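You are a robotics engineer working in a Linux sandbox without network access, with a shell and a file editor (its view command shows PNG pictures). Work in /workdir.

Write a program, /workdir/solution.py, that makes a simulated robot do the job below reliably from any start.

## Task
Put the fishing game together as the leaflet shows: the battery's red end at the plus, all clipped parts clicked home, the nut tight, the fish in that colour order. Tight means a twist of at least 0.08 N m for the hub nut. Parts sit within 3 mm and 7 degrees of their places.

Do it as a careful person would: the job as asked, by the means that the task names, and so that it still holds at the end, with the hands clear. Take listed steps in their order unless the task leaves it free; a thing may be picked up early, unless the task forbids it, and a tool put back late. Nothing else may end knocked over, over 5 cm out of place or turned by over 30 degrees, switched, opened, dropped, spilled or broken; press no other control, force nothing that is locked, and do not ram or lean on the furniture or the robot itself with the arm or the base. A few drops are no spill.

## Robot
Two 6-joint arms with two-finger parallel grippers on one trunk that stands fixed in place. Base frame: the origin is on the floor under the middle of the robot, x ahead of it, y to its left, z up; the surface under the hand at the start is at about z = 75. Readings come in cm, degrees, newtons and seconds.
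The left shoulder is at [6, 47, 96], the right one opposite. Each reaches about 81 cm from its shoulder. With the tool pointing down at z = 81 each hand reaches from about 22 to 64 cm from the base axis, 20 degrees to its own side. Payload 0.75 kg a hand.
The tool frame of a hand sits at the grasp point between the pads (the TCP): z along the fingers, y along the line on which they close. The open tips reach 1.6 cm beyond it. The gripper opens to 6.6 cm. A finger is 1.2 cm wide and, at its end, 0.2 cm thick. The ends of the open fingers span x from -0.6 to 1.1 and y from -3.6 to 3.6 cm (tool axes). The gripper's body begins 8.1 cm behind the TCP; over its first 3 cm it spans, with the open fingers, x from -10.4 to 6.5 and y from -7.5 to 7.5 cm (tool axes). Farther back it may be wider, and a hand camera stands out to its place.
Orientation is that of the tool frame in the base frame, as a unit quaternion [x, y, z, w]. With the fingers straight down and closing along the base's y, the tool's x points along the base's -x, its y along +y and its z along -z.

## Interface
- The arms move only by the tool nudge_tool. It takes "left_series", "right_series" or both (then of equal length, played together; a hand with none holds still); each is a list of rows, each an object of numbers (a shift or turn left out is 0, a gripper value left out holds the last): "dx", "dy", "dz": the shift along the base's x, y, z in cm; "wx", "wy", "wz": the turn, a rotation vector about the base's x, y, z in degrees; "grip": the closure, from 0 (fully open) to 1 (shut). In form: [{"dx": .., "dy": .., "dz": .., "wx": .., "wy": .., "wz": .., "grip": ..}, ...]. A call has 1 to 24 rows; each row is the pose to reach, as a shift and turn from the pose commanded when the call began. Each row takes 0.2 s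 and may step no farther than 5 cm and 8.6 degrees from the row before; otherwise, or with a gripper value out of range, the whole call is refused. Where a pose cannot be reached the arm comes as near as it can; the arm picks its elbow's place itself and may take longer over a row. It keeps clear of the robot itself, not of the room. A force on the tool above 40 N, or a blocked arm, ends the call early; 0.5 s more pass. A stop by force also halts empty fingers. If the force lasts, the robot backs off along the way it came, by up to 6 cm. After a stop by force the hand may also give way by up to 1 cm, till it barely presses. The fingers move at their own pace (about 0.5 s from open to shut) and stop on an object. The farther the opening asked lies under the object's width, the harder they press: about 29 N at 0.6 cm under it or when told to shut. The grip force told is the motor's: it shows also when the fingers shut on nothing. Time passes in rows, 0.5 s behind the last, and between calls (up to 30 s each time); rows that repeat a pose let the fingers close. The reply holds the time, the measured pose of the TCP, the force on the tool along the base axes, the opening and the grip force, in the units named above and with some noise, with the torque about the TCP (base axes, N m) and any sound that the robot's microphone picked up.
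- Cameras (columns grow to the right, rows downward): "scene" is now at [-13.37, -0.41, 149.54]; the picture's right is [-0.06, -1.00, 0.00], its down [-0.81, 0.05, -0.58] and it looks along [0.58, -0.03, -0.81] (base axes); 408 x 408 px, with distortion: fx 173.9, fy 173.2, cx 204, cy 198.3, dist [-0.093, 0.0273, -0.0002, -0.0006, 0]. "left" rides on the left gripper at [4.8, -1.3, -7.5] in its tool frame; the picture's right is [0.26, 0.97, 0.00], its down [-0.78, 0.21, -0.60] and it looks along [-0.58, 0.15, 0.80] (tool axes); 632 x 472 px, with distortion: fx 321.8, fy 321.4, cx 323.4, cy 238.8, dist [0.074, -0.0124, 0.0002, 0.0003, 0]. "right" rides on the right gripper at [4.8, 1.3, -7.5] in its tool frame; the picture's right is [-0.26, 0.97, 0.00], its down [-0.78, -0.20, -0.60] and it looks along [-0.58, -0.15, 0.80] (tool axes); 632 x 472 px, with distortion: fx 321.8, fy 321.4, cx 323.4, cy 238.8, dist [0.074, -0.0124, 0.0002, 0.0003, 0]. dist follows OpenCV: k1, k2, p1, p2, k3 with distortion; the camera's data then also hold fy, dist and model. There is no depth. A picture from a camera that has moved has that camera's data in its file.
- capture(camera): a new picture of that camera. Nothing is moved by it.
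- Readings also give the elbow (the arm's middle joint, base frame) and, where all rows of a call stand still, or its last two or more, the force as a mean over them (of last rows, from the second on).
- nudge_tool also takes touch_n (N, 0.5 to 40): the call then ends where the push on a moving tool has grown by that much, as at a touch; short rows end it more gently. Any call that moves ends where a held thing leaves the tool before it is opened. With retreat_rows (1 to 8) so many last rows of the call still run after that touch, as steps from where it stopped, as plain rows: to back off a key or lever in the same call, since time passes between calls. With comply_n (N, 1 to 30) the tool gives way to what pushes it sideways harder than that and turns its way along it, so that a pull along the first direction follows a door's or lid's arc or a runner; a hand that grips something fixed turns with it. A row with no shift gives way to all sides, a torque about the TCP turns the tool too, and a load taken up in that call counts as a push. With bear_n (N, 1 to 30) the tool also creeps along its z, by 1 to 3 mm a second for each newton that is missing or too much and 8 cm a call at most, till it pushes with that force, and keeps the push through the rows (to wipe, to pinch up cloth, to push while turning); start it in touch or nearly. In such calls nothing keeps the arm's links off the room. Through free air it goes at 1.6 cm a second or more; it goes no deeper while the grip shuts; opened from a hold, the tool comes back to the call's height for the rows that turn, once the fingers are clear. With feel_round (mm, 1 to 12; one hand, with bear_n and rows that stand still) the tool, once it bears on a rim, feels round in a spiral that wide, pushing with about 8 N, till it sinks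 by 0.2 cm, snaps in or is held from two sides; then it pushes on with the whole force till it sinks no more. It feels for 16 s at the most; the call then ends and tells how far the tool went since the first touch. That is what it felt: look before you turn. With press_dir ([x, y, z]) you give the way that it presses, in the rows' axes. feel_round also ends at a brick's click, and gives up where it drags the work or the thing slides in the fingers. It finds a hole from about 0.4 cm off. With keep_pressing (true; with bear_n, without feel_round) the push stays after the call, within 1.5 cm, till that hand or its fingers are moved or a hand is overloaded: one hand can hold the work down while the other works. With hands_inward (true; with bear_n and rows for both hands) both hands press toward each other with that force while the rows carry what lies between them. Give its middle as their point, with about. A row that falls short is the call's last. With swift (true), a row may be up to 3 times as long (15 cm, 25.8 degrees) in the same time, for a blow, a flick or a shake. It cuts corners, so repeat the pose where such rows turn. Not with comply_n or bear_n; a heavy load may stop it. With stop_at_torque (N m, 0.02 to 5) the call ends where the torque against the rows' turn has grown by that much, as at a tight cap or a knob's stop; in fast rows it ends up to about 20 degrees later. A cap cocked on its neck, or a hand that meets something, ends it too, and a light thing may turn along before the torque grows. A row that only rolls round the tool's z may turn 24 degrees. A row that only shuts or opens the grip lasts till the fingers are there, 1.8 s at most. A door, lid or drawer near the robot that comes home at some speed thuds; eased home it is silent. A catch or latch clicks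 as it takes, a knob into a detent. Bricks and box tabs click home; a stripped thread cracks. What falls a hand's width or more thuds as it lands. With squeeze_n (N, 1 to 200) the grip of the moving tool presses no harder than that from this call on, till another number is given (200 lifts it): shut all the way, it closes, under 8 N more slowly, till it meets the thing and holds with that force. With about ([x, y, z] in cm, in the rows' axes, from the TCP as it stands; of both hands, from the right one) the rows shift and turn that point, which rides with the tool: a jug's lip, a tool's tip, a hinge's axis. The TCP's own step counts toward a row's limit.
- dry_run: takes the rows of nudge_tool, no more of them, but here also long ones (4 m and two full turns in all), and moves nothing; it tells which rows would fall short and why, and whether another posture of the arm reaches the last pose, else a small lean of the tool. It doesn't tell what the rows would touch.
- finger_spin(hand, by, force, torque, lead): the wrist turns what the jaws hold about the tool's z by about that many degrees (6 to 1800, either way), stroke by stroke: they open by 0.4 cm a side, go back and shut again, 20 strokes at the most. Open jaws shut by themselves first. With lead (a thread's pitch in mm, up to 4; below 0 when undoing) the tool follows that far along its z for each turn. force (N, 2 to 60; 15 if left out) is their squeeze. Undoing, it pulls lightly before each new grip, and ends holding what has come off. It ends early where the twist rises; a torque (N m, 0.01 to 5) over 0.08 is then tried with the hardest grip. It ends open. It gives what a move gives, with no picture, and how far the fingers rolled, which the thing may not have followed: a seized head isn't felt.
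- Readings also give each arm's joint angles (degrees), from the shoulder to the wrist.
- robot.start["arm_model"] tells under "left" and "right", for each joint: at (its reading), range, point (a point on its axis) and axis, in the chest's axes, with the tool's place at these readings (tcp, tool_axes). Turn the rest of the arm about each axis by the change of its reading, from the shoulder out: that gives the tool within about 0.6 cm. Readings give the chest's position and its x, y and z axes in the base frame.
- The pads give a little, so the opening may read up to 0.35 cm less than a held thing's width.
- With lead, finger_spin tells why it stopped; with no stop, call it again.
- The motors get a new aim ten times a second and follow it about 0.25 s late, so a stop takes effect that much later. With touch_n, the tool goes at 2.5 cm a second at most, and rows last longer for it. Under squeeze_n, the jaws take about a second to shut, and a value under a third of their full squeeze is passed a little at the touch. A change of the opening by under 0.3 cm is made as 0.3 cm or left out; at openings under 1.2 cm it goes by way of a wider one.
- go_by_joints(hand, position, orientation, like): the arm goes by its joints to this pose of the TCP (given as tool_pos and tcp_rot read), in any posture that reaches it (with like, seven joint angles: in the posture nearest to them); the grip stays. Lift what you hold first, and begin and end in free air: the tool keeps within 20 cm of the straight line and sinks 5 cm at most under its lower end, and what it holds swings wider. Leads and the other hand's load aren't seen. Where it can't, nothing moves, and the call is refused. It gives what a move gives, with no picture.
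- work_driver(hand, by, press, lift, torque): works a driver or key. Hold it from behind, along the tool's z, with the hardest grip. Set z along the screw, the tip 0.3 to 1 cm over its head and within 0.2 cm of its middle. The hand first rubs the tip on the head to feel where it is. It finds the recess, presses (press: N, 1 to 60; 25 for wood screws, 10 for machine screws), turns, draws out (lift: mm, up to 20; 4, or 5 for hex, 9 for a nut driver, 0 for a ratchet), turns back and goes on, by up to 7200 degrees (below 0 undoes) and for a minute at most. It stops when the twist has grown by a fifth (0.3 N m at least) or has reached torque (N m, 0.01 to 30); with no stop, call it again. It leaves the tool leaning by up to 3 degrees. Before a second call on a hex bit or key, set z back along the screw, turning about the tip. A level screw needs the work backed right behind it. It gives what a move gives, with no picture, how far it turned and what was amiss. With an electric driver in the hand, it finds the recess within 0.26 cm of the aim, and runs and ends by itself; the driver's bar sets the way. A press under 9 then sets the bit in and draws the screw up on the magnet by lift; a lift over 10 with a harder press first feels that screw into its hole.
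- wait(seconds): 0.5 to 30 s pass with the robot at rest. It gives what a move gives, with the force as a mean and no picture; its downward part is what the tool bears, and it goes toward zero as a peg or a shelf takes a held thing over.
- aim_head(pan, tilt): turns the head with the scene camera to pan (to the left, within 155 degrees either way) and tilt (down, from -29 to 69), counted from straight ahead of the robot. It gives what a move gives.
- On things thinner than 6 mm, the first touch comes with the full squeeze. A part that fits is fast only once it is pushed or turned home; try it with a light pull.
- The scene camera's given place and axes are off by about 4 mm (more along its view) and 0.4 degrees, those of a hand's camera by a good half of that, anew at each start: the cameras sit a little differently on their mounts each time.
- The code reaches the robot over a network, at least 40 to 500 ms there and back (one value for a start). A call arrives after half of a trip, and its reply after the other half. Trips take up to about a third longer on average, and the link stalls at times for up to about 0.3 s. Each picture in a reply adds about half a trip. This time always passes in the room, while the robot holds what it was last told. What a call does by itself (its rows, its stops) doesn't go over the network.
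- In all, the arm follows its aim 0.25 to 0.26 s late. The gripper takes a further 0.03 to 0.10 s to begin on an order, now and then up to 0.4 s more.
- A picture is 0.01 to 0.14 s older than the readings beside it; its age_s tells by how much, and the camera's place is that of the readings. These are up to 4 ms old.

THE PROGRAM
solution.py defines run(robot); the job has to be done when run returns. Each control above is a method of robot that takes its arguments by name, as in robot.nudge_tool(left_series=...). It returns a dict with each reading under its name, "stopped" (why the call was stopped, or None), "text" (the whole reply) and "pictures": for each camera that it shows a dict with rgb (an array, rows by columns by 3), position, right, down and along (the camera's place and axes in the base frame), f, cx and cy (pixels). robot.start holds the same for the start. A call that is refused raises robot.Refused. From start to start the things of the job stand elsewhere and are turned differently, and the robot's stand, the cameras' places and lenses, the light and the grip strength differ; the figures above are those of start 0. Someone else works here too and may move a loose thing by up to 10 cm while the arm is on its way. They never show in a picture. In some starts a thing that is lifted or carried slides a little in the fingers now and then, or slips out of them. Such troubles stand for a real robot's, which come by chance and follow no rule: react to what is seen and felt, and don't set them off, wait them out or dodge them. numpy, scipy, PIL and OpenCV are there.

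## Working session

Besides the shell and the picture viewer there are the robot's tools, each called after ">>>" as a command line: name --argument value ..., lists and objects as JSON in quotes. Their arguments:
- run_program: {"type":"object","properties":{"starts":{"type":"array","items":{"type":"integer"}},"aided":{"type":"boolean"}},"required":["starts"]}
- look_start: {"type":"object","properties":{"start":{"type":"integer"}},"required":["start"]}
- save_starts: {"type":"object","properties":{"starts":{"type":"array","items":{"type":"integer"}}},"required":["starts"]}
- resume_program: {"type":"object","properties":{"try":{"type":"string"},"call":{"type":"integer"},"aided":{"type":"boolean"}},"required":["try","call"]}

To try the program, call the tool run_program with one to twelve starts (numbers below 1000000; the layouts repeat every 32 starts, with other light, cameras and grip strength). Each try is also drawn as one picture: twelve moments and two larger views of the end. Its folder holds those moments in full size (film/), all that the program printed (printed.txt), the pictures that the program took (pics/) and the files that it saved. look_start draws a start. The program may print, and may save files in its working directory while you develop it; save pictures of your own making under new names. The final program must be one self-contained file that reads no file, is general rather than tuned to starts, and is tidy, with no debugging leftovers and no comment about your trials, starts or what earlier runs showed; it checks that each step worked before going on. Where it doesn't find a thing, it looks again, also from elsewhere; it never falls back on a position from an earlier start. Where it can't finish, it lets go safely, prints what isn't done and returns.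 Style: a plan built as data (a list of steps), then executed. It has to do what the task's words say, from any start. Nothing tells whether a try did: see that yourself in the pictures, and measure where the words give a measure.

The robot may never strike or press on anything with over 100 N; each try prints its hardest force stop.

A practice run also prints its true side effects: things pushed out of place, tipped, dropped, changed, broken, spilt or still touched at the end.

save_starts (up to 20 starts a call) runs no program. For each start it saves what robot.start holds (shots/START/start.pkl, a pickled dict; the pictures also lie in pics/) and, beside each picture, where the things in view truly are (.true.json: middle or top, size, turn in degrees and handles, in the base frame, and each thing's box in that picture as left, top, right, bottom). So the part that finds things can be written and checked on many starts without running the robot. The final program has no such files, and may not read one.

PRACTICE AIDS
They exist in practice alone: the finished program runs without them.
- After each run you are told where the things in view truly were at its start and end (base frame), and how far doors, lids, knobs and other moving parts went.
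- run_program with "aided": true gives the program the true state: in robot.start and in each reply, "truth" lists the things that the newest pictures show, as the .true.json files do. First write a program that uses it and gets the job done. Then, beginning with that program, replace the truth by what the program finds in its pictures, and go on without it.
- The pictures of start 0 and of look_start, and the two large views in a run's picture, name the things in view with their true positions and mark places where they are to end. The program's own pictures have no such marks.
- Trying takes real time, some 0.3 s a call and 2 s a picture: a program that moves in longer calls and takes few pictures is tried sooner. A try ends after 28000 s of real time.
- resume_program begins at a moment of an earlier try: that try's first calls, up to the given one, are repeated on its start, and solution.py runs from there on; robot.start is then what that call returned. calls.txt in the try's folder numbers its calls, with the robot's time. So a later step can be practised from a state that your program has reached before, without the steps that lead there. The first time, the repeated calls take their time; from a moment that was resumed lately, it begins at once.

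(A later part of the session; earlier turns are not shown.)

View /workdir/v/bats.png

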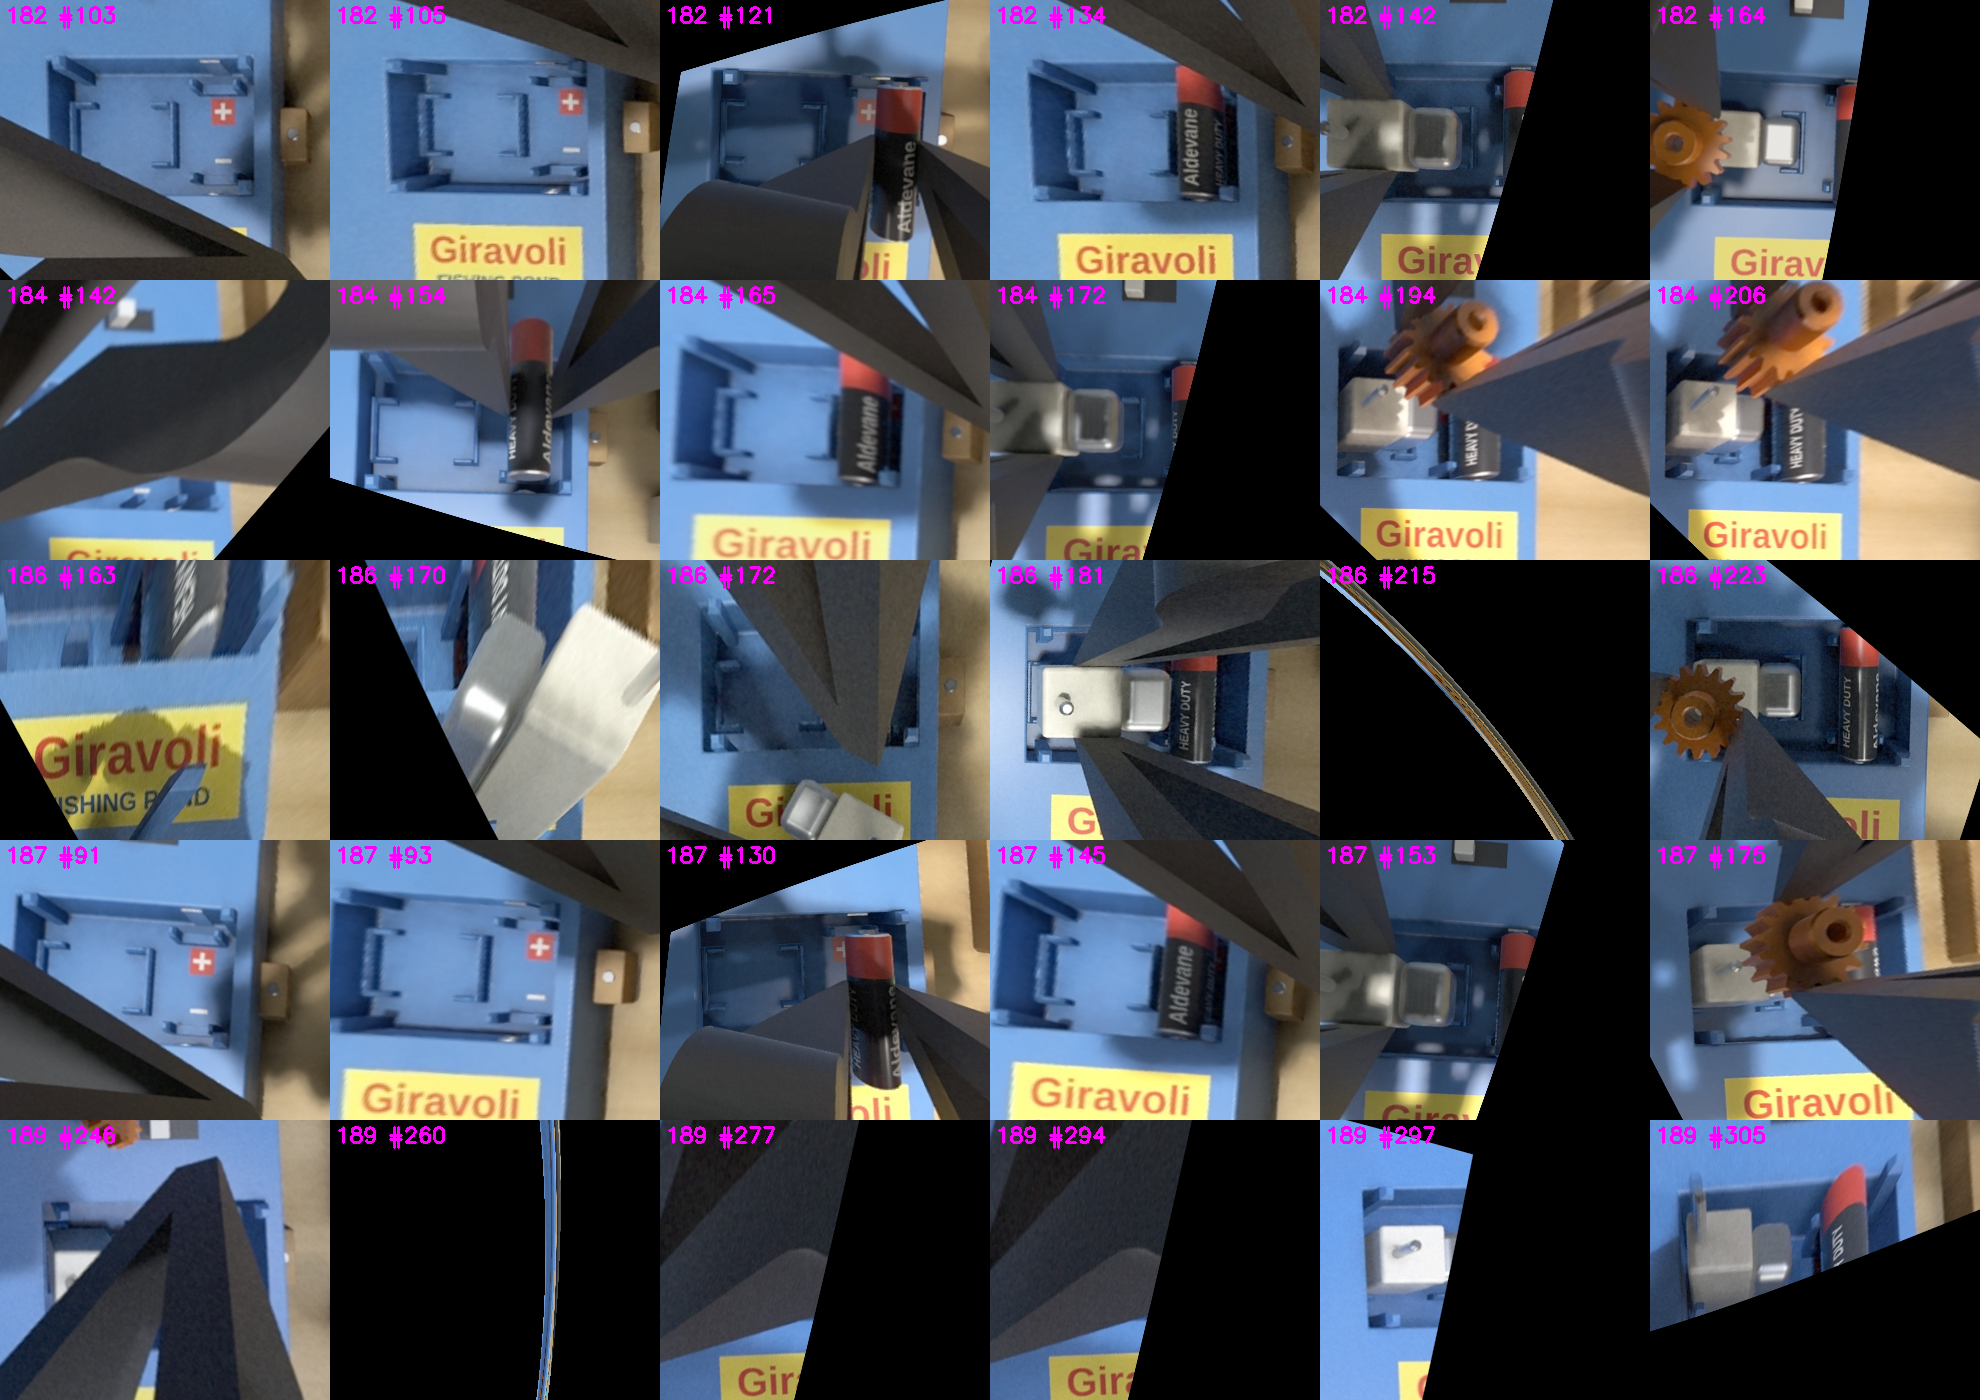

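View /workdir/v/s183.png

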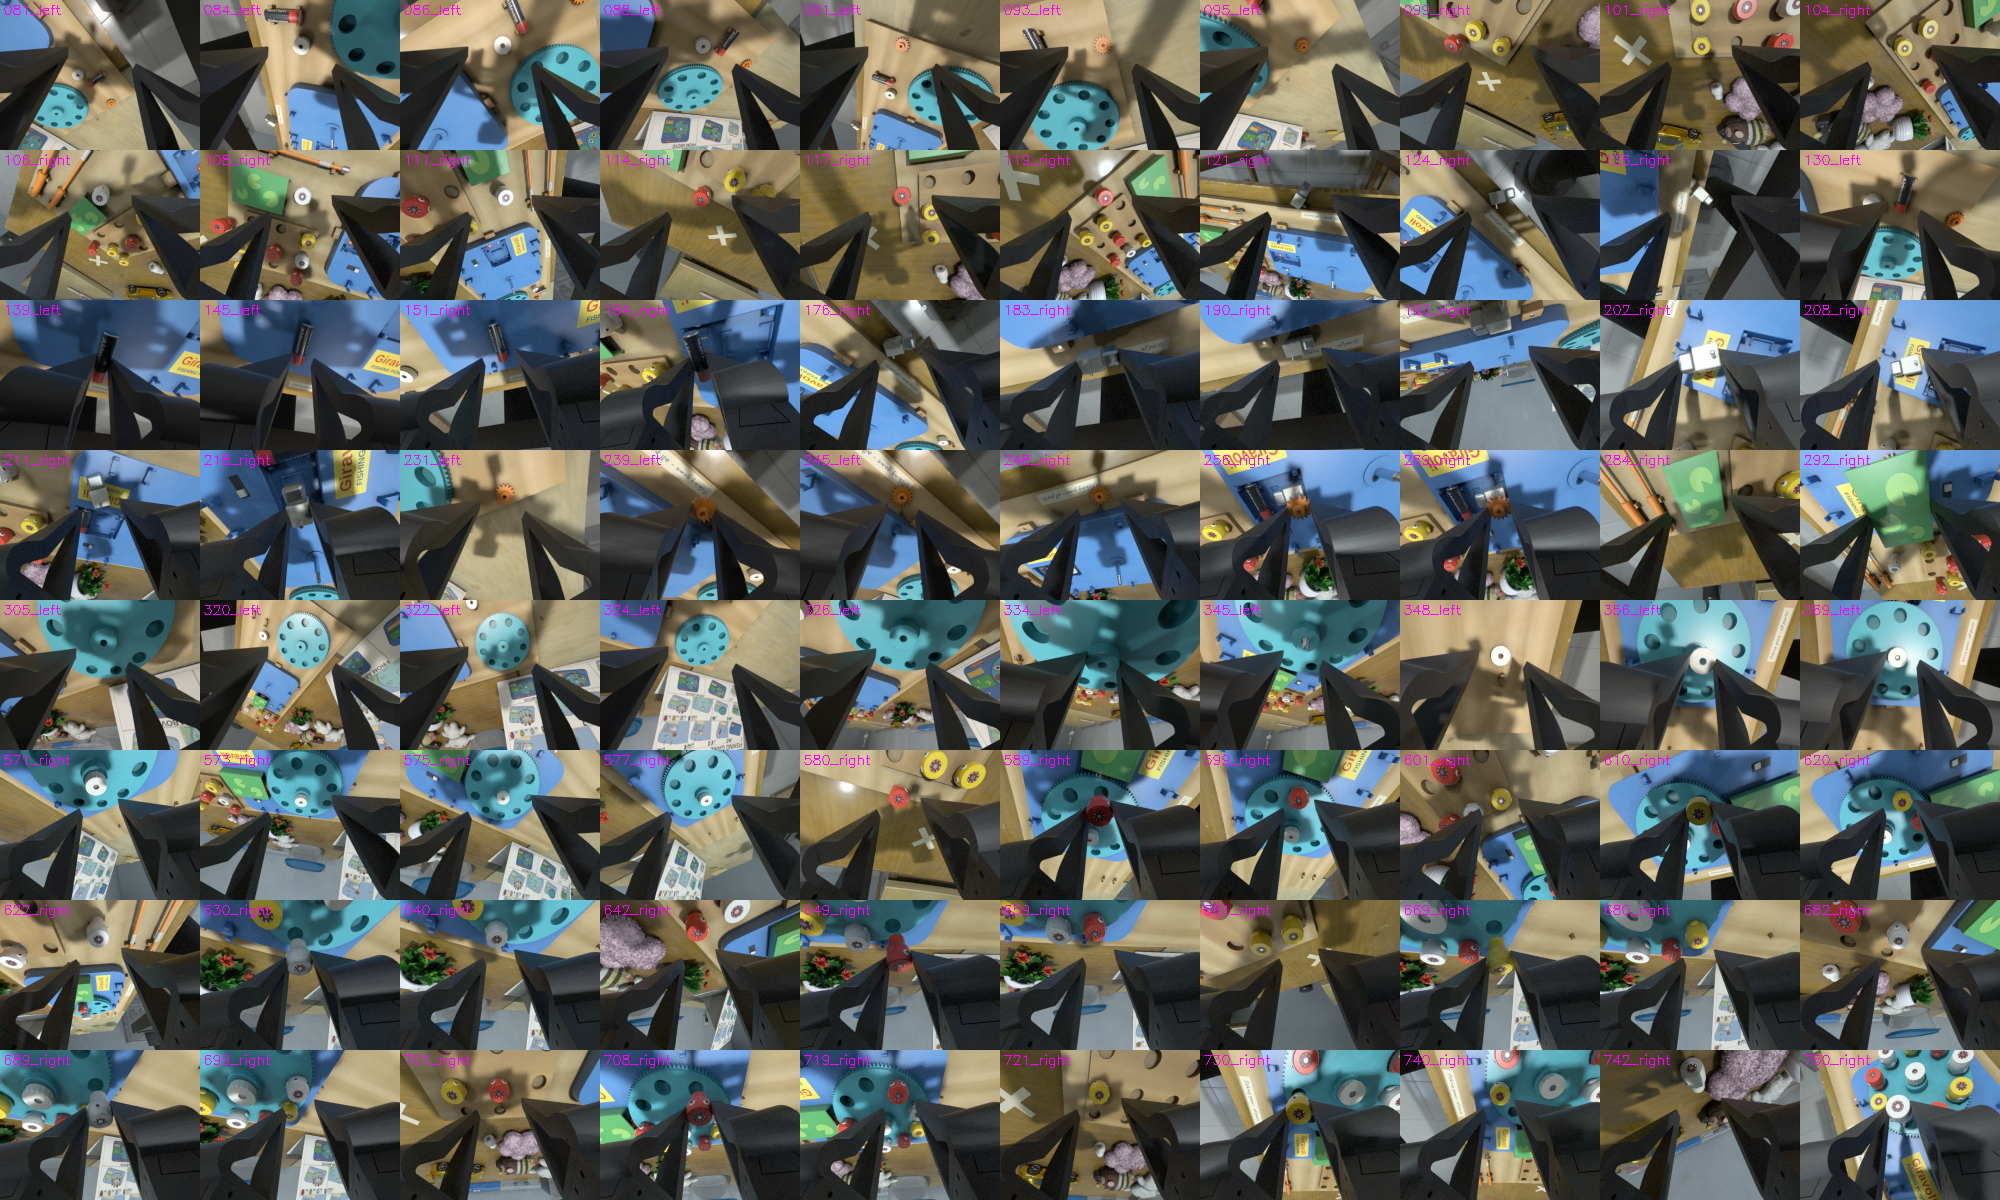

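View /workdir/v/s190.png

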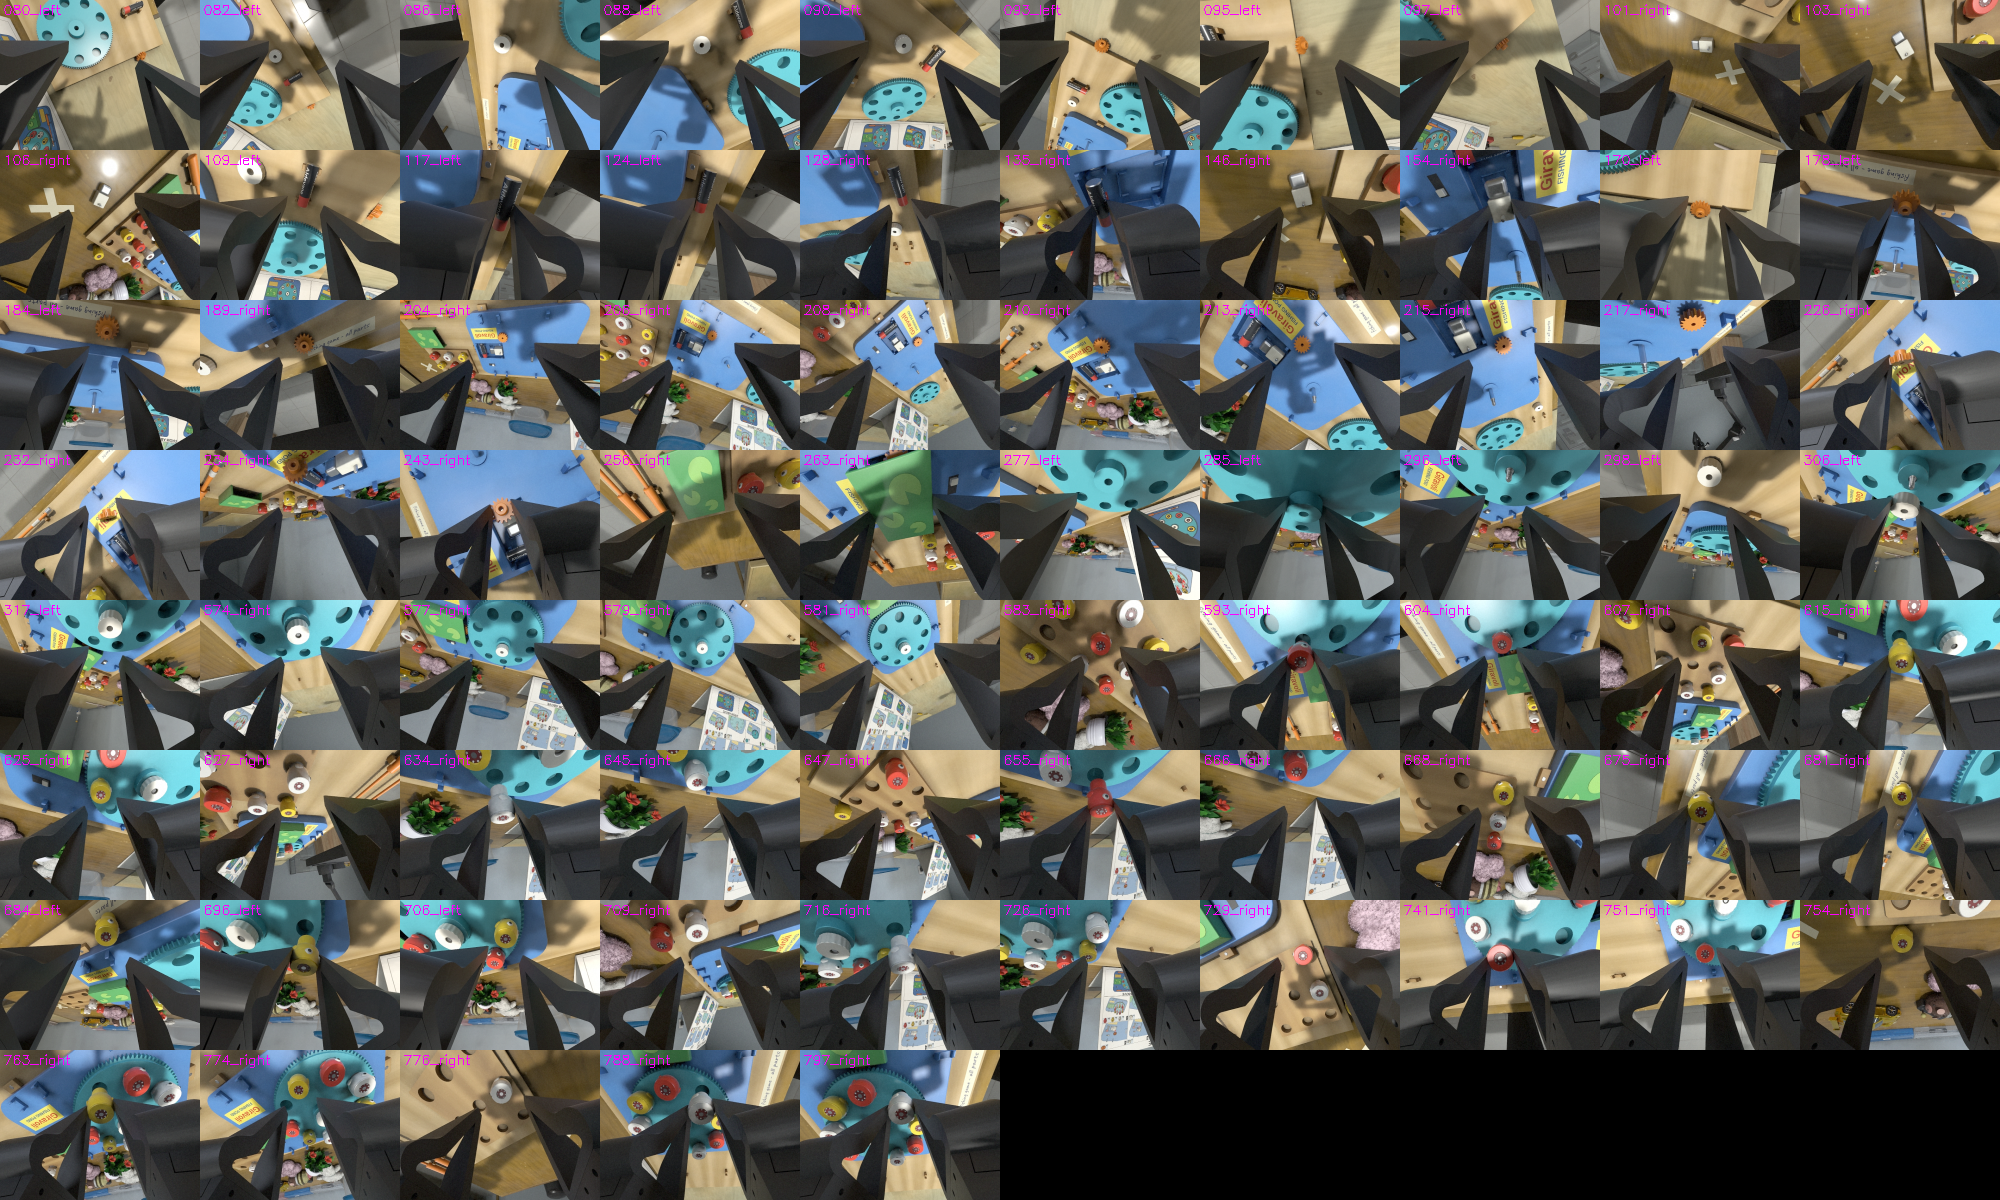

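View /workdir/v/s189.png

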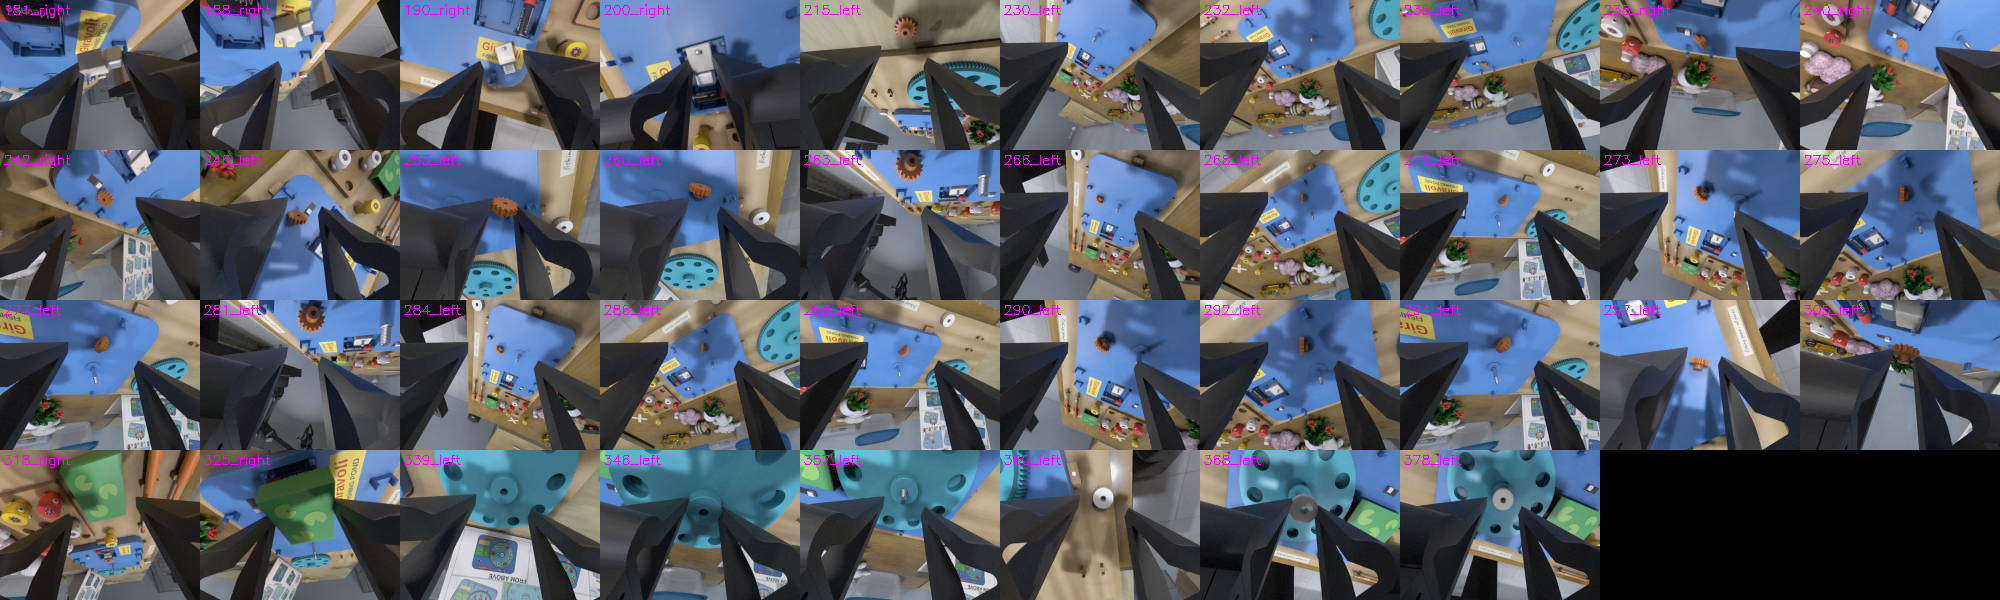

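```bash
cd /workdir && for s in 182 187 193; do cmp solution.py runs/051_start$s/solution.py && echo same; done; grep -n -E "open\(|pickle|truth|imwrite|imread|np\.(load|save)|\bos\.|TODO|debug" solution.py; grep -n "print(" solution.py
```

```text
same
same
same
1621:            print(f'{trouble}; putting it down as it is')
1938:                print(f'{trouble}; trying again')
1962:            print(f'a {part.kind.name} is not at its place; looking for it')
1975:                print(trouble)
2012:                return print('The fishing game is put together.')
2015:        print(f'Stopped: {trouble}. Not done:', ', '.join(f'{step.part} ({step.action.__name__})' for step in left))
```

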